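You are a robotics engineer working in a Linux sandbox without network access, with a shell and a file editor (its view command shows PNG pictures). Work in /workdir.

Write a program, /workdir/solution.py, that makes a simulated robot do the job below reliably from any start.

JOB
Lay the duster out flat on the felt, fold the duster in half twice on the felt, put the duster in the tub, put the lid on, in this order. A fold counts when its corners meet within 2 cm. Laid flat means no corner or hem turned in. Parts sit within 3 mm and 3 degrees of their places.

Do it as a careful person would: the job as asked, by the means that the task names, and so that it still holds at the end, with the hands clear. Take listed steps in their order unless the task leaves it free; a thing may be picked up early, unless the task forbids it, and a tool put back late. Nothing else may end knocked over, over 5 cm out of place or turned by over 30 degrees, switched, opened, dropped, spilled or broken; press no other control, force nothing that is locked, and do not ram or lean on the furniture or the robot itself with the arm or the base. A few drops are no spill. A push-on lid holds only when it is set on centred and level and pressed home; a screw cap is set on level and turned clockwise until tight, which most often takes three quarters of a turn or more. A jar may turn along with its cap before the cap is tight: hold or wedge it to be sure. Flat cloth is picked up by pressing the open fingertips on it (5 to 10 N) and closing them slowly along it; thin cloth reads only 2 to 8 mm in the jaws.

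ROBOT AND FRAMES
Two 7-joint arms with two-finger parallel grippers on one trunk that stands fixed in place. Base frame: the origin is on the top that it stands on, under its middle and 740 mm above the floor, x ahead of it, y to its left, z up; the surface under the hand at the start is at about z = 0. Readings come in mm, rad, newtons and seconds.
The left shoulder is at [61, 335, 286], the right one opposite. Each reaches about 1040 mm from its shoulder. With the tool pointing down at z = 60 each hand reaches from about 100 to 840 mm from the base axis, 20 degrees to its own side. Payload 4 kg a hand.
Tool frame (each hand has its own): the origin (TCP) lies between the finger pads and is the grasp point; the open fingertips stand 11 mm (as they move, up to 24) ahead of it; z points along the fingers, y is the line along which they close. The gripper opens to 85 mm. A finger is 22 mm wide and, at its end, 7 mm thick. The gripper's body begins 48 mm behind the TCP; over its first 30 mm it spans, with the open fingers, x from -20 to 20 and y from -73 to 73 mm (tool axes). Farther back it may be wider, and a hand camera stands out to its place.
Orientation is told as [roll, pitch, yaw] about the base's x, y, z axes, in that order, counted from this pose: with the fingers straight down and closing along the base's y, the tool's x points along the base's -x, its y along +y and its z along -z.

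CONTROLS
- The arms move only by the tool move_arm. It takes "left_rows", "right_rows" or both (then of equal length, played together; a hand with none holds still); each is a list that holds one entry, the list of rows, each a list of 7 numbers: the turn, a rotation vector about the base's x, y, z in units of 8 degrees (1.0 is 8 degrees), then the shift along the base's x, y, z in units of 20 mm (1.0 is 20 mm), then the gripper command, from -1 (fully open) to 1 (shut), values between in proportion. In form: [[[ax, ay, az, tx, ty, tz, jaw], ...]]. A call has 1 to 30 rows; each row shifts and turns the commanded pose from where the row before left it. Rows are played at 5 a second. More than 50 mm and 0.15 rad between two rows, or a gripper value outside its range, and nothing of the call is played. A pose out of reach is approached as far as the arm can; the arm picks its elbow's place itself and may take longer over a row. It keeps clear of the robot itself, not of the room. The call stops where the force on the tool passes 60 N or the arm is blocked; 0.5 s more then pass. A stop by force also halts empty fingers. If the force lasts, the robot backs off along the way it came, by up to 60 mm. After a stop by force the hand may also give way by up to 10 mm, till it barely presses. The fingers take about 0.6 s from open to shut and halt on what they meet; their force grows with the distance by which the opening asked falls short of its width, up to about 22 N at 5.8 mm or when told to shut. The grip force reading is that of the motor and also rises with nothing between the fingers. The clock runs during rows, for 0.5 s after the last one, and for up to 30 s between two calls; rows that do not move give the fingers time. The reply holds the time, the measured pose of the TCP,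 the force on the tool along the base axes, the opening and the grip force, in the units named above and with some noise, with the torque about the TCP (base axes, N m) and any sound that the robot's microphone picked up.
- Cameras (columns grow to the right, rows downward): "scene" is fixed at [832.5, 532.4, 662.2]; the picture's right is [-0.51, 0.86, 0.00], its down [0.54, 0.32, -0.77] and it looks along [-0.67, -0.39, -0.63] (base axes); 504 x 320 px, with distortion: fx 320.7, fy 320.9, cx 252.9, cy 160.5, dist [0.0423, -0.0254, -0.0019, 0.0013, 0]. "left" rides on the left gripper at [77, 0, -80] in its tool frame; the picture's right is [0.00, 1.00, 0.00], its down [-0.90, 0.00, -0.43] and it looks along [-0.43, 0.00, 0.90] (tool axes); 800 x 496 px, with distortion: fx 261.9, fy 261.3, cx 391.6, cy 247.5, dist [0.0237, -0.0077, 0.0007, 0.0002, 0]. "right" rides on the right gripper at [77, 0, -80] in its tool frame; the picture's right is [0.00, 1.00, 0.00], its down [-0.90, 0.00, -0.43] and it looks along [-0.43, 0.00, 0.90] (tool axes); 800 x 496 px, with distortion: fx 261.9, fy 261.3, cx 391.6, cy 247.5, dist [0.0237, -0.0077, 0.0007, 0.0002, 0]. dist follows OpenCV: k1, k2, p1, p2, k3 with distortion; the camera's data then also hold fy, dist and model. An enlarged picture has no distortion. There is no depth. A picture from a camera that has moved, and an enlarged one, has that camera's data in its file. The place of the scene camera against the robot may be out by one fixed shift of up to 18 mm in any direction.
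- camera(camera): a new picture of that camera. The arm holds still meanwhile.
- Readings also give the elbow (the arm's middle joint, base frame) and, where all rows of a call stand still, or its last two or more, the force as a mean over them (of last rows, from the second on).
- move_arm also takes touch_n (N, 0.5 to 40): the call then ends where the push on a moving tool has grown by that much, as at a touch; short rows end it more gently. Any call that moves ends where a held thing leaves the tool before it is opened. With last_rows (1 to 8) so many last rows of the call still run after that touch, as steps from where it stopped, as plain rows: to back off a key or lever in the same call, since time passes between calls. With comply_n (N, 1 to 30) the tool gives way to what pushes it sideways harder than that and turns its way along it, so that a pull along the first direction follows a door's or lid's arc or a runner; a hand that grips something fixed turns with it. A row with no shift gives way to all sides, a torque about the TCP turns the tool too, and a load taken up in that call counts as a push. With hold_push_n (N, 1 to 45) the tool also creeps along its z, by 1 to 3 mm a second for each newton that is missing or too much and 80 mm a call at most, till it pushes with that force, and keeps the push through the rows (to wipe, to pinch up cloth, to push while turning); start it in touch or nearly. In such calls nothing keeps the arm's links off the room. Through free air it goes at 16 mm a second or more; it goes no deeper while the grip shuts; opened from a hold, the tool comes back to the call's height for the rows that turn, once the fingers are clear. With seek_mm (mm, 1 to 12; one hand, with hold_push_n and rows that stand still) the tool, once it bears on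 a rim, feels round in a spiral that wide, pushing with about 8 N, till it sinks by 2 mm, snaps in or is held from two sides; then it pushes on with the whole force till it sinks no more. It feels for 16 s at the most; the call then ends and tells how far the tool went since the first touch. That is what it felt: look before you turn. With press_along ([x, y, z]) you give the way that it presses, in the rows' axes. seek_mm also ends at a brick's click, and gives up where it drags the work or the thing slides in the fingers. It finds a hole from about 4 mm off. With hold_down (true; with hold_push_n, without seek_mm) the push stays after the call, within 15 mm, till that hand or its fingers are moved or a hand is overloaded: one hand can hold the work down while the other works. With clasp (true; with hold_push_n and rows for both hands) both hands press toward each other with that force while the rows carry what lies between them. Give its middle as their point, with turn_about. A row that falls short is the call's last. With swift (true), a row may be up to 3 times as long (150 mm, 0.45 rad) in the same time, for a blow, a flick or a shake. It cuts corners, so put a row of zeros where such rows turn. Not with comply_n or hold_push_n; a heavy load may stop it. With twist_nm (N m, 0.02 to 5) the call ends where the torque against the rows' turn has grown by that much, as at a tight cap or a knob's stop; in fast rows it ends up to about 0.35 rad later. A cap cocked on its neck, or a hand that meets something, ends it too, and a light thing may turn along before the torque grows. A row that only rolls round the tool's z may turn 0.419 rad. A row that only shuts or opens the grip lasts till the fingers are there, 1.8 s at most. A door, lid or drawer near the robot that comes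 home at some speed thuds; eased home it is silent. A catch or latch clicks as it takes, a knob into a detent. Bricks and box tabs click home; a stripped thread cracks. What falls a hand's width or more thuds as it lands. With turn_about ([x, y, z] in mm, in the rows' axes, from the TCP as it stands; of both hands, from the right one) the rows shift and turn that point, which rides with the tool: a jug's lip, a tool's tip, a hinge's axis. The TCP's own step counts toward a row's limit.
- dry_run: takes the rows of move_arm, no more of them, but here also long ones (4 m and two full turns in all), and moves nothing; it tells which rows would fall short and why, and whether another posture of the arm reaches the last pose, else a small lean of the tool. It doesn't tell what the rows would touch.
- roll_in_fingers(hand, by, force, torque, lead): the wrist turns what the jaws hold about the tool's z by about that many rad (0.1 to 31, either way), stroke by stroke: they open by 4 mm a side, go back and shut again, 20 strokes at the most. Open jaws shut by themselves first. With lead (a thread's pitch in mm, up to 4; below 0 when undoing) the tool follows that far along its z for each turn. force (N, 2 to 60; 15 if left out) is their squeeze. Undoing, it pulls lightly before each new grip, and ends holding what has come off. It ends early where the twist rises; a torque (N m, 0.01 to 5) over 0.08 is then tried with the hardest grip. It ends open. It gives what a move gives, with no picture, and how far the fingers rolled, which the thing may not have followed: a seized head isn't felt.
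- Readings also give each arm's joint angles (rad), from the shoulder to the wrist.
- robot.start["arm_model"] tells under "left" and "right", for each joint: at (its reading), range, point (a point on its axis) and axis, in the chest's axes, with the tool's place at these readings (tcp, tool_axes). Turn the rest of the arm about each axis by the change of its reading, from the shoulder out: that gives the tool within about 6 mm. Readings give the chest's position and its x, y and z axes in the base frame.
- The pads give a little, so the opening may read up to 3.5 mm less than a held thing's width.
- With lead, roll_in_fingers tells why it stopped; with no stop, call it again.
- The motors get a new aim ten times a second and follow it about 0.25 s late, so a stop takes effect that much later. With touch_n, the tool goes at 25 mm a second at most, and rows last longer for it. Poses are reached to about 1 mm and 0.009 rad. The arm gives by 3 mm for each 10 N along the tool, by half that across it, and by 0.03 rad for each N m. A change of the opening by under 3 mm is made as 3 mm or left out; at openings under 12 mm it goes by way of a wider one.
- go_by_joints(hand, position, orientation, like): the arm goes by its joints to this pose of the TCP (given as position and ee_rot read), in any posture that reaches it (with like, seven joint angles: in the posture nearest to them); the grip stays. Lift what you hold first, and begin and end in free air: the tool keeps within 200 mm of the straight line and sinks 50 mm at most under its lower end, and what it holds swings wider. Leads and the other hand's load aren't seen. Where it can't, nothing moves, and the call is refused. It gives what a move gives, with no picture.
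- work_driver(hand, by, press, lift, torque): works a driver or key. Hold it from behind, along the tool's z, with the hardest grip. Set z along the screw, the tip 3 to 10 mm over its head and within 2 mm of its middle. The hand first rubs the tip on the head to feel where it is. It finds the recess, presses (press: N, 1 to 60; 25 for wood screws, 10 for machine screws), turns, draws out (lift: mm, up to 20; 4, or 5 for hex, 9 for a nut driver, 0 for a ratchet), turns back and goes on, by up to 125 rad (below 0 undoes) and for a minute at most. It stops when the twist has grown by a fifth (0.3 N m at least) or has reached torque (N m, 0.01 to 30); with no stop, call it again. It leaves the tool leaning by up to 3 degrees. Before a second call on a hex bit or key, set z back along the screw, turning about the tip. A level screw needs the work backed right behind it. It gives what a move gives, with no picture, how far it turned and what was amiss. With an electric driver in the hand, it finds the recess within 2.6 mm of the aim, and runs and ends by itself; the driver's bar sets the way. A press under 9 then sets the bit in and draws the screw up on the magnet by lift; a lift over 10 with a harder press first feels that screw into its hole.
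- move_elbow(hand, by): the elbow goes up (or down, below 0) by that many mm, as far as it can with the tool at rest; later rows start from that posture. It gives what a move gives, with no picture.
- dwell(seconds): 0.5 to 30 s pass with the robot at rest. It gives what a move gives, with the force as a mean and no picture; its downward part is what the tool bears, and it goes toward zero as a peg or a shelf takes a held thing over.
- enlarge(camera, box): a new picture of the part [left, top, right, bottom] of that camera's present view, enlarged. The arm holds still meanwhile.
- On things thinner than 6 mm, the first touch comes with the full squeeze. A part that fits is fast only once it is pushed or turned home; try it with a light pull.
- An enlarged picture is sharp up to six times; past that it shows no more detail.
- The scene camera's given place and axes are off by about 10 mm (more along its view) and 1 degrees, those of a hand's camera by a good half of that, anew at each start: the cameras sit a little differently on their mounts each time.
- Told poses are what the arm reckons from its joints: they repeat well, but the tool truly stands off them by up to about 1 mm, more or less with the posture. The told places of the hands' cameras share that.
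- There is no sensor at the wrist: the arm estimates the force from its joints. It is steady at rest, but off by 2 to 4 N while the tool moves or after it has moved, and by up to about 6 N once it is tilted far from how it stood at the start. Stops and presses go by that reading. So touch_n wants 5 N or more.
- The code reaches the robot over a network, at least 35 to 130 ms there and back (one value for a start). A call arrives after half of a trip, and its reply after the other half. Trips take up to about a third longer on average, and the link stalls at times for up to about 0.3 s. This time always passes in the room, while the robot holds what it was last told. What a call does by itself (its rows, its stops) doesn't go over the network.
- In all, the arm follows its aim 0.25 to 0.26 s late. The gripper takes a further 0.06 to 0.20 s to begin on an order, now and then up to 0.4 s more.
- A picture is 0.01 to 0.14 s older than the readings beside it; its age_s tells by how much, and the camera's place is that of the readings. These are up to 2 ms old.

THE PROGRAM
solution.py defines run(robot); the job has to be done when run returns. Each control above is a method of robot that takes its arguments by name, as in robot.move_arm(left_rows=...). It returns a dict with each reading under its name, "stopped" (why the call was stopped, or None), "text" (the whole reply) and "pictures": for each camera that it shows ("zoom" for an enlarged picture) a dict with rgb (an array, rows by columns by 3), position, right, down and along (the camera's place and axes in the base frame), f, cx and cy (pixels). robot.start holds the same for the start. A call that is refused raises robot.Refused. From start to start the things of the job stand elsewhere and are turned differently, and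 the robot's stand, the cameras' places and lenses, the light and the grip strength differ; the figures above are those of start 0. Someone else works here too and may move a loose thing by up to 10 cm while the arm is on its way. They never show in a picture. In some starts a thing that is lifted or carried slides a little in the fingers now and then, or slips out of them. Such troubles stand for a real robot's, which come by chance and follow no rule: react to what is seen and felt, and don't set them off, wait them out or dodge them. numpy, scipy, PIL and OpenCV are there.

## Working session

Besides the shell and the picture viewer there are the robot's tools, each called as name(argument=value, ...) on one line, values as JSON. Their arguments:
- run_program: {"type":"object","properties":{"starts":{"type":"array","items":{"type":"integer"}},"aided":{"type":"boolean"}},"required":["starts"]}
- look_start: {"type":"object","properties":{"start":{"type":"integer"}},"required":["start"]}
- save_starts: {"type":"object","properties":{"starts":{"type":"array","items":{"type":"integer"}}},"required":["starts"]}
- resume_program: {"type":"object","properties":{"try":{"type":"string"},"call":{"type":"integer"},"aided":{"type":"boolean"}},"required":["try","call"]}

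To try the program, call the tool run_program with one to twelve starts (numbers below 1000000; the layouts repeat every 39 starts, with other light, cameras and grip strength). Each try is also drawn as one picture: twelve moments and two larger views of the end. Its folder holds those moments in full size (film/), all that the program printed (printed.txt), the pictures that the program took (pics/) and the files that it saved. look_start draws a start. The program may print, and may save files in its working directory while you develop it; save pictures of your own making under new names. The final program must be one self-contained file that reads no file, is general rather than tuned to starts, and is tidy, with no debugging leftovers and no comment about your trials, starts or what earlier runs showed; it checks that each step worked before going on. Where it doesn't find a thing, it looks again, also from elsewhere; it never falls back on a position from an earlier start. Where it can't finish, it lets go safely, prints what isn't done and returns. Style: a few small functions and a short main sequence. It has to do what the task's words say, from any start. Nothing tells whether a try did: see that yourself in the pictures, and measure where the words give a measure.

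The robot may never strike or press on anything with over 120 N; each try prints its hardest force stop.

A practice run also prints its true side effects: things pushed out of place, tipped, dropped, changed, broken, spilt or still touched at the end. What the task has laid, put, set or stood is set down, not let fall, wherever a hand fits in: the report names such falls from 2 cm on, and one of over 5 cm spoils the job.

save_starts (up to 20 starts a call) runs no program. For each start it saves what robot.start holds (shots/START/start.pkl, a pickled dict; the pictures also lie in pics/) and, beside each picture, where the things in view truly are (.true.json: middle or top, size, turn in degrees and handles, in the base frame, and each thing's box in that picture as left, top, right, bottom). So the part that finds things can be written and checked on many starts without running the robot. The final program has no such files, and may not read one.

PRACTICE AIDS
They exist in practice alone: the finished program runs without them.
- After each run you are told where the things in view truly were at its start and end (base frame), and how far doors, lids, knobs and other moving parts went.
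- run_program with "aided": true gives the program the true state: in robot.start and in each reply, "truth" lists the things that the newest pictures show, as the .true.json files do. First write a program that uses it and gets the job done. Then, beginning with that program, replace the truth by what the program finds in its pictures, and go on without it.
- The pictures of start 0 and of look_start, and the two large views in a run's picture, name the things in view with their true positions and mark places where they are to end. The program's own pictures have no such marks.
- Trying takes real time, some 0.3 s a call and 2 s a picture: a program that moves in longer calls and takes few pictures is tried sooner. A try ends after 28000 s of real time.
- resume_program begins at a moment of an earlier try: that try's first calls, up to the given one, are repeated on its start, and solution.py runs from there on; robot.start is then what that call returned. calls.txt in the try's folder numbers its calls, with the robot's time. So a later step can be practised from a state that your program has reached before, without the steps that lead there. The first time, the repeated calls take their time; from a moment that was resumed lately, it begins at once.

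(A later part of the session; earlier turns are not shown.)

```bash
cd /workdir && cat src/c_motion.py src/d_bench.py
```

```text
# ---------------------------------------------------------------- arms

# Balls (x, y, height over the fingertips, radius) that cover a hand with its camera.
HAND_BALLS = np.array([(0, y * side, z, r) for y, z, r in ((20, 12, 10), (32, 50, 18), (44, 85, 20)) for side in (1, -1)]
                      + [(0, 0, z, 42) for z in (115, 165, 220, 275, 333)]
                      + [(-77, 0, 112, 24), (36, 0, 130, 22), (-60, 20, 195, 30), (-60, -20, 195, 30)], float)
MAST_BALLS = np.array([(-10, 0, 30, 46), (35, 0, 90, 26), (-20, 0, 90, 30), (-70, 0, 90, 26), (-110, 0, 90, 26)]
                      + [(-15 - 0.27 * z, 0, 100 + z, 20) for z in range(30, 700, 45)], float)
BASE_BALLS = np.array([(60, y, z, 48) for y in (330, -330) for z in range(30, 320, 55)], float)
JOINT_7_SENSE = {'left': -1, 'right': 1}
ANY_LEAN = [0j] + [size * np.exp(1j * way) for size in np.arange(0.15, 0.95, 0.15) for way in np.arange(12) * np.pi / 6]
SIDE_LEAN = 0.12 * np.array([0, 1, -1, 2, -2, 3, -3, 4, -4, 5, -5])
OUT = 14  # the cost from which a pose or a plan is not tried


def tilt(lean):
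    return Rotation.from_rotvec([lean.imag, -lean.real, 0])


def attitude(pose):
    return tilt(complex(pose.lean)) * Rotation.from_rotvec([0, 0, pose.yaw])


def backed_off(pose, distance):
    x, y, z = attitude(pose).apply([0, 0, distance])
    return pose._replace(at=pose.at + complex(x, y), z=pose.z + z)


def raised(poses, by):
    return {hand: pose._replace(z=pose.z + by) for hand, pose in poses.items()}


def between(a, b, share):
    return Pose(*(p + (q - p) * share for p, q in zip(a, b)))


def distance(a, b):
    return np.hypot(abs(b.at - a.at), b.z - a.z)


def bearing(hand, at):
    return np.angle(at - SHOULDER[hand])


def wound(hand, at, yaw):
    """The same yaw, wound so that it lies in the last joint's range."""
    return bearing(hand, at) - (bearing(hand, at) - yaw) % (2 * np.pi)


def arm_balls(hand, pose):
    """Balls that cover the hand and the arm with its elbow up, and how far the posture nears the arm's limits."""
    turn = attitude(pose).as_matrix()
    tip, shoulder = xyz(pose.at, pose.z), xyz(SHOULDER[hand], SHOULDER_Z)
    wrist = tip + turn[:, 2] * WRIST_TO_TIP
    out, span = complex(*(wrist - shoulder)[:2]), np.linalg.norm(wrist - shoulder)
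    rise = np.arctan2(wrist[2] - SHOULDER_Z, abs(out)) + np.arccos(
        np.clip((span ** 2 + UPPER_ARM ** 2 - FOREARM ** 2) / (2 * span * UPPER_ARM), -1, 1))
    elbow = shoulder + UPPER_ARM * xyz(unit(out) * np.cos(rise), np.sin(rise))
    bend = np.arccos((elbow - wrist) @ turn[:, 2] / np.linalg.norm(elbow - wrist))
    excess = [(span - 700) / 10, (320 - span) / 15, (bend - 1.85) / 0.06, (-UPPER_ARM * np.cos(rise) - 40) / 25,
              (abs(pose.yaw - np.angle(out) + np.pi) - 2.2) / 0.2, (abs(np.angle(out)) - 2.4) / 0.2]
    links = np.vstack([np.linspace(wrist, elbow, 6)[1:], np.linspace(elbow, shoulder, 7)[1:-1]])
    hand_part = np.c_[tip + HAND_BALLS[:, :3] @ turn.T, HAND_BALLS[:, 3]]
    return np.vstack([hand_part, np.c_[links, np.full(len(links), 46)]]), excess


def gap(a, b):
    return (np.linalg.norm(a[:, None, :3] - b[None, :, :3], axis=2) - a[:, None, 3] - b[None, :, 3]).min()


def crowding(poses):
    """The cost of the two arms being near each other or crossed."""
    if len(poses) < 2:
        return 0
    balls = [arm_balls(hand, pose)[0] for hand, pose in poses.items()]
    for arm in balls:
        arm[len(HAND_BALLS):, 3] += 20
    ways = {hand: pose.at - SHOULDER[hand] for hand, pose in poses.items()}
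    crossed = all(along(SHOULDER[OTHER[hand]] - SHOULDER[hand], 1j * way) * along(poses[OTHER[hand]].at - SHOULDER[hand], 1j * way) < 0
                  for hand, way in ways.items())
    return max(0, (25 - gap(*balls)) / 7) ** 2 + 8 * crossed


class Arms:
    """Moves the hands along paths: lists of {hand: Pose}."""

    def __init__(self, robot):
        self.robot, self.state = robot, robot.start
        self.jaws = {hand: OPEN for hand in HANDS}

    def pose(self, hand):
        turn = Rotation.from_euler('xyz', self.state[hand + '_ee_rot'])
        down = turn.apply([0, 0, -1])
        x, y, z = self.state[hand + '_position'] + TCP_TO_TIP * down
        lean = complex(*down[:2]) / np.sinc(np.arccos(np.clip(-down[2], -1, 1)) / np.pi)
        yaw = (tilt(lean).inv() * turn).as_rotvec()[2]
        near = bearing(hand, complex(x, y)) - np.pi + JOINT_7_SENSE[hand] * self.state[hand + '_joint angles'][6]
        return Pose(complex(x, y), z, near + np.angle(np.exp(1j * (yaw - near))), lean)

    def poses(self, hands=HANDS):
        return {hand: self.pose(hand) for hand in hands}

    def holds(self, hand):
        return self.jaws[hand] == 0 and self.state[hand + '_opening'] > 0.5

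    def rows(self, path, step, turn):
        now, rows = self.poses({hand for stop in path for hand in stop}), {}
        for stop in path:
            goals = {**now, **stop}
            count = max(max(distance(a, b) / step, (abs(b.yaw - a.yaw) + abs(b.lean - a.lean)) / turn)
                        for a, b in zip(now.values(), goals.values()))
            for hand in now:
                poses = [between(now[hand], goals[hand], share) for share in np.linspace(0, 1, int(count) + 2)]
                places = np.array([xyz(*backed_off(pose, TCP_TO_TIP)[:2]) for pose in poses])
                turns = [(attitude(b) * attitude(a).inv()).as_rotvec(degrees=True) for a, b in zip(poses, poses[1:])]
                rows.setdefault(hand, []).extend(
                    np.r_[t / 8, shift / 20, 1 - 2 * self.jaws[hand] / OPEN].tolist() for t, shift in zip(turns, np.diff(places, axis=0)))
            now = goals
        return rows

    def can_follow(self, path):
        for coarse in (1, 2, 4, 8):
            rows = self.rows(path, 120 * coarse, 0.5 * coarse)
            if max(map(len, rows.values())) <= 30:
                break
        try:
            reply = self.robot.dry_run(**{hand + '_rows': [some] for hand, some in rows.items()})
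        except self.robot.Refused:
            return False
        return not any('fall short' in key for key in reply)

    def play(self, rows, **options):
        """Plays the rows; tells why they were stopped, if they were."""
        for first in range(0, max(map(len, rows.values())), 30):
            self.state = self.robot.move_arm(**{hand + '_rows': [some[first:first + 30]] for hand, some in rows.items()}, **options)
            if self.state['stopped']:
                return self.state['stopped']

    def follow(self, path, step=40):
        """Follows the path to its end; cloth that only settles in the fingers does not end it."""
        holders = [hand for hand in HANDS if self.holds(hand)]
        stopped = self.play(self.rows(path, step, 0.14))
        if not all(map(self.holds, holders)):
            raise Hitch('the duster slipped out of the fingers')
        if stopped and holders and 'left the tool' in stopped:
            hand = holders[0]
            now, stops = self.pose(hand), [stop[hand] for stop in path if hand in stop]
            detours = [distance(a, now) + distance(now, b) - distance(a, b) for a, b in zip(stops, stops[1:])] + [10]
            return self.follow(path[(np.argmin(detours) + 1) % len(detours):], step)
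        for hand, goal in path[-1].items():
            pose = self.pose(hand)
            if stopped or abs(pose.at - goal.at) > 8 or abs(pose.z - goal.z) > 15 or abs(pose.yaw - goal.yaw) > 0.1:
                raise Hitch(f'the {hand} hand did not get there: {stopped}')

    def feel(self, path, step, force):
        """Follows the path until a hand feels this force; tells whether it did."""
        return bool(self.play(self.rows(path, step, 0.14), touch_n=force))

    def set_jaws(self, hands, opening):
        self.jaws.update({hand: opening for hand in hands})
        self.play({hand: [[0] * 6 + [1 - 2 * opening / OPEN]] * 2 for hand in hands})

    def rub(self, shifts, opening, force, settle):
        """Slowly sets the jaws while each hand shifts as given; with a force, the fingertips press down meanwhile."""
        change = max(abs(self.jaws[hand] - opening) for hand in shifts)
        rows, count = {}, int(change // 4.5) + 1 if change else 8
        for hand, shift in shifts.items():
            widths = np.r_[[self.jaws[hand]] * settle, np.linspace(self.jaws[hand], opening, count + 1)[1:], [opening] * 2]
            steps = np.r_[[0] * settle, [shift / count] * count, 0, 0] + 0.12 * (-1) ** np.arange(len(widths))
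            rows[hand] = [[0, 0, 0, s.real / 20, s.imag / 20, 0, 1 - 2 * w / OPEN] for s, w in zip(steps + 0j, widths)]
            self.jaws[hand] = opening
        self.play(rows, **{'hold_push_n': force} if force else {})

    def right_elbows(self, hands):
        for hand in hands:
            wrist = backed_off(self.pose(hand), WRIST_TO_TIP).at
            elbow = complex(*self.state[hand + '_elbow'][:2])
            if abs(along(elbow - SHOULDER[hand], 1j * unit(wrist - SHOULDER[hand]))) > 90:
                try:
                    self.state = self.robot.move_elbow(hand=hand, by=150)
                except self.robot.Refused:
                    pass


def air_way(hand, start, goal, height, swing):
    """Up to the height, across and down. Across is straight, or a swing round the shoulder at this share of the reach."""
    a, b = (pose._replace(z=max(pose.z, height)) for pose in (start, goal))
    way = [between(a, b, share) for share in np.linspace(0, 1, 4)]
    if swing:
        arc = np.exp(np.linspace(np.log(a.at - SHOULDER[hand]), np.log(b.at - SHOULDER[hand]), 4)) * [1, swing, swing, 1]
        way = [pose._replace(at=SHOULDER[hand] + at) for pose, at in zip(way, arc)]
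    return way + [goal]


def air_paths(now, goals):
    """Paths through the air, the plainest first: the hands together, then one after the other."""
    for orders in ([None], list(permutations(goals)) * (len(goals) > 1)):
        for swings, height, order in product(product((0, 1, 0.65), repeat=len(goals)), (130, 300), orders):
            legs = {hand: air_way(hand, now[hand], goals[hand], height, swing) for hand, swing in zip(goals, swings)}
            yield [{hand: pose} for hand in order for pose in legs[hand]] if order else [dict(zip(legs, stop)) for stop in zip(*legs.values())]


# ---------------------------------------------------------------- the workplace

class Bench:
    """What is known of the table and the things on it, and the hands that work there."""

    def __init__(self, robot):
        self.robot, self.arms = robot, Arms(robot)
        self.random = np.random.default_rng(0)
        self.mounts, self.creeps, self.last_held, self.hitches = {}, {}, [], 0
        self.felt = self.tub = self.lid = self.wall = self.duster = self.middle = self.view = self.drape = self.hem = None

    def has_time(self):
        self.arms.state = self.robot.dwell(seconds=0.5)
        return self.arms.state['t'] < PATIENCE

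    def strain(self, hand, pose):
        """The cost of a pose, from the arm's limits and from nearness to things; 0 is easy."""
        balls, excess = arm_balls(hand, pose)
        at, z, radius = balls[:, 0] + 1j * balls[:, 1], balls[:, 2], balls[:, 3]
        gaps = [gap(balls, MAST_BALLS) - 10, gap(balls[:len(HAND_BALLS)], BASE_BALLS) - 10, (z - radius)[4:].min(),
                FELT_TO_WALL - 50 - (along(at - self.felt.at, self.wall) + radius).max()]
        for thing, top in ((self.tub, TUB.top), (self.lid, LID.top)):
            if thing and outside(thing, pose.at) > -35:
                gaps.append((np.hypot(np.maximum(outside(thing, at), 0), np.maximum(z - top, 0)) - radius).min() - 14)
        return sum(max(0, e) ** 2 for e in excess + [(12 - g) / 5 for g in gaps])

    def stance(self, hand, pose, leans=ANY_LEAN, back=0):
        """(cost, pose) for the easiest of these leans, added to the pose's own and then backed off along the tool."""
        best = np.inf, pose
        for lean in leans:
            if abs(lean) ** 2 * 6 >= best[0]:
                break
            leant = backed_off(pose._replace(lean=pose.lean + lean), back)
            best = min(best, (abs(lean) ** 2 * 6 + self.strain(hand, leant), leant), key=cost_of)
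        return best

    def trouble(self, path):
        """The worst strain and crowding on the way along the path."""
        now, worst = self.arms.poses(), 0
        for stop in path:
            goal = {**now, **stop}
            for share in (0.34, 0.67, 1) if goal != now else ():
                poses = {hand: between(now[hand], goal[hand], share) for hand in HANDS}
                worst = max(worst, crowding(poses) + sum(self.strain(hand, poses[hand]) for hand in stop))
            now = goal
        return worst

    def travel(self, goals):
        """Takes the hands through the air to these poses, by a way that is clear of the room and the robot."""
        now, found = self.arms.poses(), []
        if max(self.strain(hand, goal) for hand, goal in goals.items()) > 2 * OUT:
            raise Hitch('there is no room for the arm')
        bound = max(crowding({**now, **ends}) + sum(self.strain(hand, ends[hand]) for hand in goals) for ends in (now, goals))
        for path in air_paths(now, goals):
            cost = self.trouble(path) - bound
            if cost > 1:
                found.append((cost, path))
            elif self.arms.can_follow(path):
                break
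        else:
            path = next((path for cost, path in sorted(found, key=cost_of)[:5] if cost < OUT and self.arms.can_follow(path)), None)
            if not path:
                raise Hitch('no clear way for the ' + ' and '.join(goals) + ' arm')
        self.arms.follow(path)
        self.arms.right_elbows(goals)

    def resting(self, hand, busy):
        """A pose for this hand that is out of the way of the other one's poses."""
        now, taken = self.arms.pose(hand), np.vstack([arm_balls(OTHER[hand], pose)[0] for pose in busy])

        def cost(pose):
            strain = max(self.strain(hand, stop) for stop in air_way(hand, now, pose, 130, 1)[1:])
            apart = gap(arm_balls(hand, pose)[0], taken)
            return strain + abs(pose.at - now.at) / 300 - min(abs(pose.at - busy[0].at), 450) / 60 - min(apart, 150) / 15
        places = SHOULDER[hand] + 380 * np.exp(1j * np.radians(np.arange(-105, 106, 15)))
        return min([Pose(at, 230, bearing(hand, at) - np.pi, 0j) for at in places] + [now] * int(now.z > 150), key=cost)

    def go(self, goals, then=()):
        """Takes hands to their goals, and an idle hand out of the way of these and of the path that follows."""
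        for idle in set(HANDS) - set(goals):
            rest = self.resting(idle, [stop[OTHER[idle]] for stop in (goals, *then)])
            if rest != self.arms.pose(idle):
                goals = {**goals, idle: rest}
        try:
            self.travel(goals)
        except Hitch:
            self.make_room(goals)
            self.travel(goals)

    def make_room(self, goals):
        """Takes the empty hands apart; one that finds no clear way makes a short step to where it is less cramped."""
        for hand in [hand for hand in HANDS * 2 if not self.arms.holds(hand)]:
            now, other = self.arms.pose(hand), OTHER[hand]
            try:
                self.travel({hand: self.resting(hand, [self.arms.pose(other), goals.get(other, self.arms.pose(other))])})
            except Hitch:
                steps = [now._replace(at=now.at + 80 * way, z=max(now.z, 100)) for way in np.exp(1j * np.pi / 4 * np.arange(8))]
                steps.sort(key=lambda step: self.trouble([{hand: step}]) + self.strain(hand, step) - abs(step.at - self.arms.pose(other).at) / 50)
                for step in steps[:3]:
                    if self.arms.can_follow([{hand: step}]):
                        self.arms.follow([{hand: step}], 20)
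                        break

    def outlooks(self, at, back, hands=HANDS, axis=None):
        """(cost, hand, pose) for looking down on a place, the best first."""
        found = []
        for hand, way in product(hands, (axis or self.felt.axis) * QUARTERS):
            yaw = wound(hand, at, np.angle(way))
            cost, pose = self.stance(hand, Pose(at + way * (300 - back) / 3.5, 0, yaw, 0j), back=back)
            x, y, _ = attitude(pose).apply([-77, 0, 104])
            cost += (abs(pose.at + complex(x, y) - at) / 80) ** 2 + abs(yaw - self.arms.pose(hand).yaw) / 4
            found.append((cost + abs(at - SHOULDER[hand]) / 500 + (hand not in self.mounts), hand, pose))
        return sorted(found, key=cost_of)

    def picture(self, camera, close=False):
        if close:
            picture = self.robot.enlarge(camera=camera, box=[140, 0, 660, 322])['pictures']['zoom']
        else:
            picture = self.robot.camera(camera=camera)['pictures'][camera]
        return View(picture, self.mounts.get(camera, np.zeros(6)))

    def view_from(self, outlooks, close=True):
        """A picture from the first of these outlooks that a hand gets to."""
        for _, hand, pose in outlooks[:4]:
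            self.arms.jaws[hand] = OPEN
            try:
                self.go({hand: pose})
            except Hitch:
                continue
            self.view = self.picture(hand, close)
            return self.view
        raise Hitch('no hand gets to look there')

    def all_views(self):
        return [self.picture(camera) for camera in ('scene',) + HANDS]

    def calibrate(self, hand):
        """Finds the felt exactly, and how the hand's camera sits on its mount, from views of the felt's edges."""
        views, outlooks = [], self.outlooks(self.felt.at, 380, [hand])
        ordered = sorted(outlooks[:3], key=lambda outlook: outlook[2].yaw)
        if abs(ordered[0][2].yaw - self.arms.pose(hand).yaw) > abs(ordered[-1][2].yaw - self.arms.pose(hand).yaw):
            ordered.reverse()
        for outlook in ordered:
            try:
                views.append(self.view_from([outlook], close=False))
            except Hitch:
                continue
        felt = len(views) > 1 and search(views, FELT, self.felt.at, 120)
        felt = felt and refine(views, FELT, felt, calibrate=True)
        if not felt:
            raise Hitch('the felt is not seen from above')
        self.felt, self.mounts[hand] = felt, views[0].mount
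        return views

    def look_down(self, at, back, axis=None):
        """A close view of the place from above, by a calibrated camera."""
        hand = self.outlooks(at, back, axis=axis)[0][1]
        if hand not in self.mounts:
            self.calibrate(hand)
        return self.view_from(self.outlooks(at, back, [hand], axis))

    def measure(self, kind, guess):
        """The tub's or the lid's exact place, looked for near the guess and then all over the table."""
        for _ in range(4):
            if guess:
                view = self.look_down(guess.at, 235 + kind.top, guess.axis)
                seen = search([view], kind, guess.at, 130)
                exact = seen and abs(seen.at - guess.at) < 30 and refine([view], kind, seen)
                if exact and abs(exact.side - kind.side) < 9:
                    return exact
            guess = guess and seen or search(self.all_views(), kind, self.felt.at, 550)
        raise Hitch(f'the {kind.name} is not to be seen')

    def keep_track(self, view):
        """Measures the tub or the lid anew if the view shows it away from its place."""
        for name, kind in (('tub', TUB), ('lid', LID)):
            if strayed(view, kind, getattr(self, name)):
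                with suppress(Hitch):
                    setattr(self, name, self.measure(kind, getattr(self, name)))
                    plan_lays(self)

    def outline(self):
        """The duster's outline from above; it is looked for where it was last and then all over the table."""
        for _ in range(5):
            ring = duster_ring([self.look_down(self.duster, 300)], self.duster, 330, 1.2, self.felt, self.tub)
            if ring is not None and abs(ring.mean() - self.duster) < 70:
                self.duster = ring.mean()
                self.keep_track(self.view)
                return ring
            if ring is None:
                ring = duster_ring(self.all_views(), self.felt.at, 650, 4, self.felt, self.tub)
            self.duster = self.felt.at + 300 * self.random.normal(size=2) @ [1, 1j] if ring is None else ring.mean()
        raise Hitch('the duster is not to be seen')


def cost_of(entry):
    return entry[0]


def survey(bench):
    """Looks for the things, and where one is missed, again with the cameras higher up and turned."""
    for turn in (0.6, -0.6, 1.2, 0):
        try:
            return find_things(bench)
        except Hitch:
            bench.arms.play(bench.arms.rows([{hand: pose._replace(z=330, yaw=bearing(hand, pose.at) - np.pi + turn)
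                                              for hand, pose in bench.arms.poses().items()}], 40, 0.14))
    find_things(bench)


def find_things(bench):
    """Finds the felt, the wall, the tub, the lid and the duster."""
    views = bench.all_views()
    felt = bench.felt = search(views, FELT, 300, 700)
    if not felt:
        raise Hitch('the felt is not to be seen')
    tub, lid = search(views, TUB, felt.at, 450), search(views, LID, felt.at, 550)
    # The felt lies at the table's front edge, so nothing stands beyond that side; the wall is opposite.
    standing = np.array([MAST, *SHOULDER.values()] + [thing.at for thing in (tub, lid) if thing]) - felt.at
    bench.wall = -min(felt.axis * QUARTERS, key=lambda way: along(standing, way).max())
    views += bench.calibrate(bench.outlooks((tub or felt).at, 285)[0][1])
    bench.tub = bench.measure(TUB, tub)
    bench.lid = bench.measure(LID, search(views, LID, felt.at, 550))
    ring = duster_ring(views, felt.at, 650, 4, bench.felt, bench.tub)
    bench.duster = felt.at if ring is None else ring.mean()
    plan_lays(bench)
```

```bash
cd /workdir && cat src/e_cloth.py
```

```text
# ---------------------------------------------------------------- pinching and laying cloth

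def middle_of(poses):
    return np.mean([pose.at for pose in poses.values()])


def stances(bench, poses):
    """(cost, poses) with the leans that the arms need; near the table a hand's two fingers stay level."""
    cost, leant = 0, {}
    for hand, pose in poses.items():
        way, inward = np.exp(1j * pose.yaw), middle_of(poses) - pose.at
        splay = way * along(inward, way) / (abs(inward) + 1) * max(0, 100 - abs(inward)) / 800
        strain, leant[hand] = bench.stance(hand, pose._replace(lean=pose.lean + splay), ANY_LEAN if pose.z > 40 else SIDE_LEAN * way)
        cost += strain
    return cost + crowding(leant), leant


def touching(poses):
    """The poses shifted so that the lower edges of leaning fingertips touch where their middles were."""
    return {hand: pose._replace(at=pose.at + 9 * pose.lean / max(abs(pose.lean), 0.2)) for hand, pose in poses.items()}


def pinch_stances(bench, grips):
    """(cost, poses) for every way to share the grips out among the hands, the best first."""
    found = []
    for hands, sides in product(permutations(HANDS, len(grips)), product((1j, -1j), repeat=len(grips))):
        cost, poses = stances(bench, {hand: Pose(grip.at, 0, wound(hand, grip.at, np.angle(grip.inward * side)), 0j)
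                                      for hand, grip, side in zip(hands, grips, sides)})
        found.append((cost, touching(poses)))
    return sorted(found, key=cost_of)


def clutter(bench, points, overhang=-20):
    """The cost of cloth lying at these points, off the felt or against other things."""
    gaps = [overhang - outside(bench.felt, points), FELT.side / 2 + along(points - bench.felt.at, bench.wall),
            outside(bench.tub, points) - 20, outside(bench.lid, points) - 12]
    gaps += [abs(points - post) - 66 for post in (MAST, *SHOULDER.values())]
    return sum((max(0, -gap.min()) / 11) ** 2 for gap in gaps)


def rectangle(length, width):
    ring = np.exp(2j * np.pi * np.arange(48) / 48)
    ring /= np.maximum(abs(ring.real), abs(ring.imag))
    return (ring.real * length + 1j * ring.imag * width) / 2


def lay_plans(bench, held, ahead, lay, limit=OUT):
    """(cost, way, path) for hanging the cloth over a spot's far end (4 stops) and drawing it down; the best first."""
    middle, height, plans = middle_of(held), max(pose.z for pose in held.values()), []
    high = lay.length + 50
    for spot_cost, centre, way in lay.spots:
        end, turn = centre + way * lay.behind, np.angle(way / ahead)
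        across = end - way * lay.run - middle
        stops = [(middle + across * share, turn * share, max(z * high, min(height, high)))
                 for share, z in ((0, 0.45), (0.3, 0.9), (0.65, 1), (1, 1))]
        stops += [(end + way * s, turn, z) for s, z in ((15 - lay.run, lay.length + 22), (130 - lay.run, lay.length - 35),
                                                        (-lay.length / 2 + 8, lay.length / 2 - 5), (-15, 32), (10, 14), (0, 2))]
        base, worst, path = spot_cost + abs(turn) / 3 + abs(across) / 800, 0, []
        for at, angle, z in reversed(stops):
            if base + worst >= limit:
                break
            cost, poses = stances(bench, {hand: Pose(at + (pose.at - middle) * np.exp(1j * angle), z, pose.yaw + angle, 0j)
                                          for hand, pose in held.items()})
            worst, path = max(worst, cost), [poses] + path
        if base + worst < limit:
            plans.append((base + worst, way, path))
            limit = min(limit, base + worst + 2)
    return sorted(plans, key=cost_of)


def best_move(bench, moves):
    """Of (cost, move)s the one that costs least with the arms' strain, its pinching poses and the path after them.

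    After hitches the choice is left more and more to chance, so that they are not repeated."""
    limit, best = min(moves, key=cost_of)[0] + 3 * OUT, None
    for doubt, move in sorted(moves, key=cost_of):
        for cost, poses in pinch_stances(bench, move.grips) if doubt < limit else ():
            base = doubt + cost / 2 + bench.random.uniform(0, 0.6 + 3 * min(bench.hitches, 5))
            if cost < OUT and base < limit:
                for lay_cost, _, path in lay_plans(bench, poses, move.ahead, move.lay, min(OUT, 2 * (limit - base)))[:1]:
                    limit, best = base + lay_cost / 2, (move, poses, path)
    if not best:
        raise Hitch('the duster lies out of reach')
    return best


def hover(bench, poses, widths, then, ring=None):
    """Takes the open fingers over their places; with a ring, sees that the duster still lies so."""
    bench.arms.jaws.update(zip(poses, widths))
    bench.go({hand: backed_off(pose, 70) for hand, pose in poses.items()}, then)
    for hand, pose in poses.items() if ring is not None and bench.hitches < 2 else ():
        if not still_there(bench.picture(hand), ring, pose.at, 11 if hand in bench.mounts else 24):
            raise Hitch('the duster has been moved')


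def touch_down(bench, poses):
    bench.arms.follow([{hand: backed_off(pose, 22) for hand, pose in poses.items()}], 20)
    bench.arms.feel([{hand: backed_off(pose, 1) for hand, pose in poses.items()}], 5, 7)


def pinch(bench, poses, force, creeps=(0, 0)):
    """Presses the hovering fingers on the cloth and shuts them, each hand creeping as given; a miss is tried farther in."""
    arms, width = bench.arms, max(bench.arms.jaws[hand] for hand in poses)
    touch_down(bench, poses)
    arms.rub(dict(zip(poses, creeps)), 0, force, 6)
    for (hand, pose), creep in zip(poses.items(), creeps):
        if creep and not arms.holds(hand):
            deeper = {hand: pose._replace(at=pose.at + 12 * unit(creep))}
            arms.follow([{hand: backed_off(arms.pose(hand), 25)}], 20)
            arms.jaws[hand] = width
            touch_down(bench, deeper)
            arms.rub({hand: creep}, 0, force + 2, 6)
    bench.creeps = {hand: creep / np.exp(1j * poses[hand].yaw) for hand, creep in zip(poses, creeps)}
    if not all(map(arms.holds, poses)):
        wipe_off(bench, width + 6)
        raise Hitch('the pinch took nothing')


def try_hold(bench, hands, width):
    """Lifts the pinched cloth a little, and lays it back if a hand turns out to have lost it."""
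    arms, down = bench.arms, bench.arms.poses(hands)
    arms.play(arms.rows([raised(down, 35)] * 3, 12, 0.14))
    if not all(map(arms.holds, hands)):
        arms.play(arms.rows([raised(down, 3)], 12, 0.14))
        wipe_off(bench, width + 6)
        raise Hitch('the pinch did not hold')


def hang(bench, hands, ahead, lay):
    """Carries the cloth to where it hangs ready to be laid; returns the way that it will be drawn and that path."""
    for _, way, path in lay_plans(bench, bench.arms.poses(hands), ahead, lay, 2 * OUT)[:6]:
        if bench.arms.can_follow(path):
            bench.arms.follow(path[:4])
            bench.arms.right_elbows(hands)
            bench.duster = middle_of(path[-1]) - way * lay.behind
            return way, path[4:]
    raise Hitch('there is no way to lay the duster from this hold')


def wipe_off(bench, width):
    """Lets go of a pinch on the table: the fingers press and wipe back the way they crept as they open."""
    arms = bench.arms
    held = arms.poses(bench.creeps)
    bench.last_held = [pose.at for pose in held.values()]
    arms.rub({hand: -1.47 * bench.creeps[hand] * np.exp(1j * pose.yaw) for hand, pose in held.items()}, width, 5, 3)
    arms.follow([raised(arms.poses(held), 70)], 25)


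def set_down(bench):
    """After a hitch: one hand lowers what is still held, on the felt if it can; then the hands let go and rise."""
    arms = bench.arms
    bench.hitches += 1
    high = [hand for hand in HANDS if arms.holds(hand) and arms.pose(hand).z > 40]
    if high:
        hand = min(high, key=lambda hand: abs(bench.middle - SHOULDER[hand]))
        arms.set_jaws([OTHER[hand]], 45)
        with suppress(Hitch):
            yaw = bearing(hand, bench.middle) - bearing(hand, arms.pose(hand).at) + arms.pose(hand).yaw
            bench.go({hand: bench.stance(hand, Pose(bench.middle, 60, yaw, 0j))[1]})
        arms.feel([{hand: arms.pose(hand)._replace(z=10)}], 20, 10)
        bench.duster = arms.pose(hand).at
    for hand in HANDS:
        arms.set_jaws([hand], max(arms.jaws[hand], 45))
    for hand in HANDS:
        if arms.pose(hand).z < 90:
            arms.play(arms.rows([{hand: backed_off(arms.pose(hand), 90 - arms.pose(hand).z)}], 25, 0.14))


def felt_spots(bench, length, width, onward):
    """The best (cost, middle, way)s for cloth of this size on the felt; onward(middle, way) costs the next step."""
    spots, shape = [], rectangle(length, width)
    room = (FELT.side - width) / 2 - 12
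    for way in bench.felt.axis * np.exp(2j * np.pi * np.arange(24) / 24):
        fits = sorted([(clutter(bench, middle + way * shape) + abs(middle - bench.middle) / 400, middle)
                       for middle in grid(bench.felt.at, room, room / 4, bench.felt.axis).ravel()], key=cost_of)
        spots += [(cost, middle, way) for cost, middle in fits if cost < fits[0][0] + 1]
    spots = sorted(spots, key=cost_of)
    spots = [spot for spot in spots if spot[0] < spots[0][0] + 4]
    spots = sorted([(cost + onward(middle, way), middle, way) for cost, middle, way in spots[::len(spots) // 150 + 1]], key=cost_of)
    kept = []
    for cost, middle, way in spots:
        if not any(abs(way - other) < 0.3 and abs(middle - near) < 45 for _, near, other in kept):
            kept.append((cost - spots[0][0], middle, way))
    return kept[:16]


# ---------------------------------------------------------------- spreading the duster

CORNER_WIDTH, CREASE_WIDTH = 38, 46
GRIP_TURNS = ((0, 0), (2.5, 0.7), (2.5, -0.7))  # (doubt, turn of the fingers from a corner's diagonal)s


def corner_grip(corner, turn=0):
    return Grip(corner.at + corner.inward * np.clip(29 - corner.blunt, 18, 27), corner.inward * np.exp(1j * turn))


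def plan_lays(bench):
    """Plans how the duster is laid on the felt, from a hem or from one corner, so that two hands reach it afterwards."""
    def two_hands(middle, outwards, size):
        return pinch_stances(bench, [Grip(middle + size * out, -out) for out in outwards])[0][0] / 2

    def onward(middle, way):
        costs = (extra + two_hands(middle, hem * unit(1 + np.array([1j, -1j])), 178) for extra, hem in ((0, -way), (1, 1j * way), (1, -1j * way)))
        tail, over_edge = next(costs), max(0, along(bench.felt.at - middle + 236 * way, bench.wall) - 150) / 50
        return over_edge + (tail if tail < 1.5 else min(tail, *costs))
    bench.middle = bench.felt.at
    bench.hem = Lay(266, 350, 114, felt_spots(bench, DUSTER_SIDE, DUSTER_SIDE, onward))
    bench.middle = middle = bench.hem.spots[0][1]
    kite = np.r_[np.linspace(-250, 200, 12), 100j, -100j]
    drapes = [(clutter(bench, middle + way * kite, 30) / 2 + min(two_hands(middle, (way, -way), 160), 6), middle, way)
              for way in bench.felt.axis * np.exp(2j * np.pi * np.arange(12) / 12)]
    bench.drape = Lay(380, 440, 165, sorted(drapes, key=cost_of))


def falseness(corner):
    """How little this looks like one of the duster's own corners, lying open."""
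    return min(max((corner.angle - np.pi / 2) / 0.25, (np.pi / 2 - corner.angle) / 0.8) + max(0, corner.blunt - 3) / 4, 4)


def spreading_moves(ring, drape, hem, last_held):
    """(doubt, move)s: two corners for two hands, best those of one hem; else any point of the outline for one hand."""
    corners, moves = corners_of(ring), []
    for a, b in permutations(corners, 2):
        length, ahead = abs(b.at - a.at), -1j * unit(b.at - a.at)
        beyond = along(ring - a.at, ahead)
        if length > 150 and beyond.max() < 25 - beyond.min():
            lesser, greater = sorted(map(falseness, (a, b)))
            doubt = lesser + greater / 2 + max(0, 285 - length) / 50 + 1.5 * (length > 325) + beyond.max() / 25
            doubt += sum(abs(corner.at - at) < 75 for corner in (a, b) for at in last_held) ** 2 * (len(last_held) - 1) * 0.6
            moves += [(doubt + one + other, Move([corner_grip(a, turn), corner_grip(b, other_turn)], ahead, hem))
                      for (one, turn), (other, other_turn) in product(GRIP_TURNS, repeat=2)]
    for corner in corners:
        moves.append((11 + falseness(corner) - abs(corner.at - ring.mean()) / 150, Move([corner_grip(corner)], -corner.inward, drape)))
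    for point, inward in zip(ring[::25], 1j * unit(np.roll(ring, -8) - np.roll(ring, 8))[::25]):
        moves.append((15, Move([Grip(point + 24 * inward, inward)], -inward, drape)))
    return moves


def stretch(bench, sure):
    """Draws the hands apart until the cloth between them is taut: by a little where it is sure to be a whole hem."""
    arms = bench.arms

    def apart(by):
        held = arms.poses()
        return [{hand: pose._replace(at=pose.at + by / 2 * unit(pose.at - middle_of(held))) for hand, pose in held.items()}]

    def span():
        return abs(arms.pose('left').at - arms.pose('right').at)
    arms.follow(apart(np.clip(234 - span(), 5, 12) if sure else 4), 3)
    if not sure and arms.feel(apart(max(266 - span(), 4)), 2, 3.5):
        arms.follow(apart(-5))


def spread(bench, ring, moves):
    """One round of lifting the duster and laying it down again."""
    nearly_flat = area(ring) > 0.89 * DUSTER_SIDE ** 2
    move, poses, path = best_move(bench, moves)
    hands = list(poses)
    hover(bench, poses, [CORNER_WIDTH] * 2, path, ring if nearly_flat else None)
    pinch(bench, poses, 7, [grip.inward * (CORNER_WIDTH / 2 - 2) for grip in move.grips])
    try_hold(bench, hands, CORNER_WIDTH)
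    way, path = hang(bench, hands, move.ahead, move.lay)
    if len(hands) == 2:
        stretch(bench, nearly_flat and abs(move.grips[0].at - move.grips[1].at) > 238)
        _, path = hang(bench, hands, way, move.lay)
    bench.arms.follow(path[:3], 25)
    bench.arms.right_elbows(hands)
    bench.arms.follow(path[3:], 25)
    wipe_off(bench, CORNER_WIDTH + 6)


def smooth(bench, ring):
    """Presses on both ends of each slack hem that two hands reach, and pulls it straight."""
    arms, quad = bench.arms, quad_of(ring)
    spots = quad + 26 * unit(ring.mean() - quad)
    for ends, slack in zip(zip(spots, np.roll(spots, -1)), DUSTER_SIDE - abs(np.roll(quad, -1) - quad)):
        way = unit(ends[1] - ends[0])
        cost, poses = min((stances(bench, {hand: Pose(at, 0, wound(hand, at, np.angle(way * turn)), 0j) for hand, at, turn in zip(hands, ends, turns)})
                           for hands, turns in product(permutations(HANDS), product(QUARTERS, repeat=2))), key=cost_of)
        if slack > 6 and cost < OUT / 2:
            hover(bench, poses, (0, 0), ())
            touch_down(bench, poses)
            arms.rub(dict(zip(poses, np.array([-1, 1]) * way * min(7 + slack / 2, 22))), 0, 6, 4)
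            arms.follow([raised(arms.poses(), 60)], 25)


def turned_in(ring):
    """The corners of the open duster that have no point; each with its place if it had one."""
    quad, found = quad_of(ring), []
    for index, (before, corner, after) in enumerate(zip(np.roll(quad, 1), quad, np.roll(quad, -1))):
        inward = unit(unit(before - corner) + unit(after - corner))
        depth = along(ring - corner, inward)
        if depth.min() > 10 or np.ptp(along(ring[depth < depth.min() + 8], 1j * inward)) > 31:
            found.append(Corner(corner, inward, np.pi / 2, depth.min(), index))
    return found


def sweep_out(bench, ring, corner):
    """Pins the cloth behind a corner with one finger, while the other skims outward and opens what lies folded on top."""
    arms, width = bench.arms, np.clip(2 * corner.blunt + 12, 38, 80)
    cost, poses = pinch_stances(bench, [Grip(corner.at + corner.inward * (width + 6), corner.inward)])[0]
    if cost < OUT:
        poses = {hand: pose._replace(lean=pose.lean - 0.04 * corner.inward) for hand, pose in poses.items()}
        hover(bench, poses, [0], ())
        touch_down(bench, poses)
        arms.rub({hand: -corner.inward * width / 2 for hand in poses}, width, 5, 4)
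        arms.follow([raised(arms.poses(poses), 70)], 25)


def turn_over(bench, ring, corner):
    """Lifts the duster by its sides, away from this corner, and lays it on its face: what was tucked under is on top."""
    moves, lay = [], Lay(212, 296, 63, bench.hem.spots)
    for first in (corner.index + 1, corner.index + 2):
        a, b, c, d = np.roll(quad_of(ring), -first)
        across, ways = unit(b - a), (unit(d - a), unit(c - b))
        grips = [Grip(a + 80 * ways[0] + 18 * across, ways[0]), Grip(b + 80 * ways[1] - 18 * across, ways[1])]
        moves.append((0, Move(grips, unit(sum(ways)), lay)))
    move, poses, path = best_move(bench, moves)
    hover(bench, poses, [CREASE_WIDTH] * 2, path, ring)
    pinch(bench, poses, 7)
    try_hold(bench, HANDS, CREASE_WIDTH)
    path = hang(bench, HANDS, move.ahead, lay)[1]
    bench.arms.follow(path[:-2] + [raised(path[-1], 9)], 25)
    release_crease(bench)


def release_crease(bench):
    bench.last_held = [pose.at for pose in bench.arms.poses().values()]
    bench.arms.set_jaws(HANDS, 18)
    bench.arms.follow([raised(bench.arms.poses(), 70)], 25)


def lies_open(bench, ring, share):
    """Whether the duster lies on the felt as a square that covers this share of its full size."""
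    quad = quad_of(ring)
    return (area(ring) > share * DUSTER_SIDE ** 2 and outside(bench.felt, ring).max() < 8
            and abs(quad - np.roll(quad, 1)).min() > share * DUSTER_SIDE)


def lies_flat(bench, ring):
    """Whether the duster lies fully open on the felt, with four pointed corners and straight hems."""
    return (lies_open(bench, ring, 0.945) and outside(bench.felt, ring).max() < 0 and not turned_in(ring)
            and all(stray < 12 for _, _, stray in sides_of(ring, corners_of(ring))))


def sweep_corners(bench, ring, corners):
    for corner in corners:
        sweep_out(bench, ring, corner)
    return bench.outline() if corners else ring


def tidy(bench, ring):
    """Opens the corners of the open duster and straightens its hems; returns its outline then."""
    for _ in range(2):
        ring = sweep_corners(bench, ring, turned_in(ring))
        if not lies_open(bench, ring, 0.86) or any(corner.blunt > 13 for corner in turned_in(ring)):
            break
        smooth(bench, ring)
        ring = bench.outline()
        if lies_flat(bench, ring) or not lies_open(bench, ring, 0.93):
            break
    return ring


def untuck(bench, ring):
    """Turns the duster over, opens the corners at its far end and lays it out from there."""
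    def far(at):
        return min(abs(at - held) for held in bench.last_held) > 120
    turn_over(bench, ring, max(turned_in(ring), key=lambda corner: corner.blunt))
    ring = bench.outline()
    ring = sweep_corners(bench, ring, [corner for corner in turned_in(ring) if far(corner.at)])
    spread(bench, ring, [(doubt + 6 * sum(not far(grip.at) for grip in move.grips), move)
                         for doubt, move in spreading_moves(ring, bench.drape, bench.hem, [])])


def flatten(bench, ring):
    """Lays the duster out, beginning with this outline, until it lies flat; returns its outline then."""
    untidy = 0
    while bench.has_time():
        try:
            ring = bench.outline() if ring is None else ring
            if lies_open(bench, ring, 0.86) and bench.hitches < 2:
                ring = tidy(bench, ring)
                if lies_flat(bench, ring):
                    return ring
            tucked = lies_open(bench, ring, 0.84) and bool(turned_in(ring))
            untidy += tucked
            if tucked and untidy % 2 == 0:
                untuck(bench, ring)
            else:
                crowded = 6 * bench.hitches * (outside(bench.felt, ring.mean()) > 0)
                spread(bench, ring, [(doubt + crowded * len(move.grips), move)
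                                     for doubt, move in spreading_moves(ring, bench.drape, bench.hem, bench.last_held)])
            bench.hitches = 0
        except Hitch:
            set_down(bench)
        ring = None
    raise Hitch('the duster does not come to lie flat')
```

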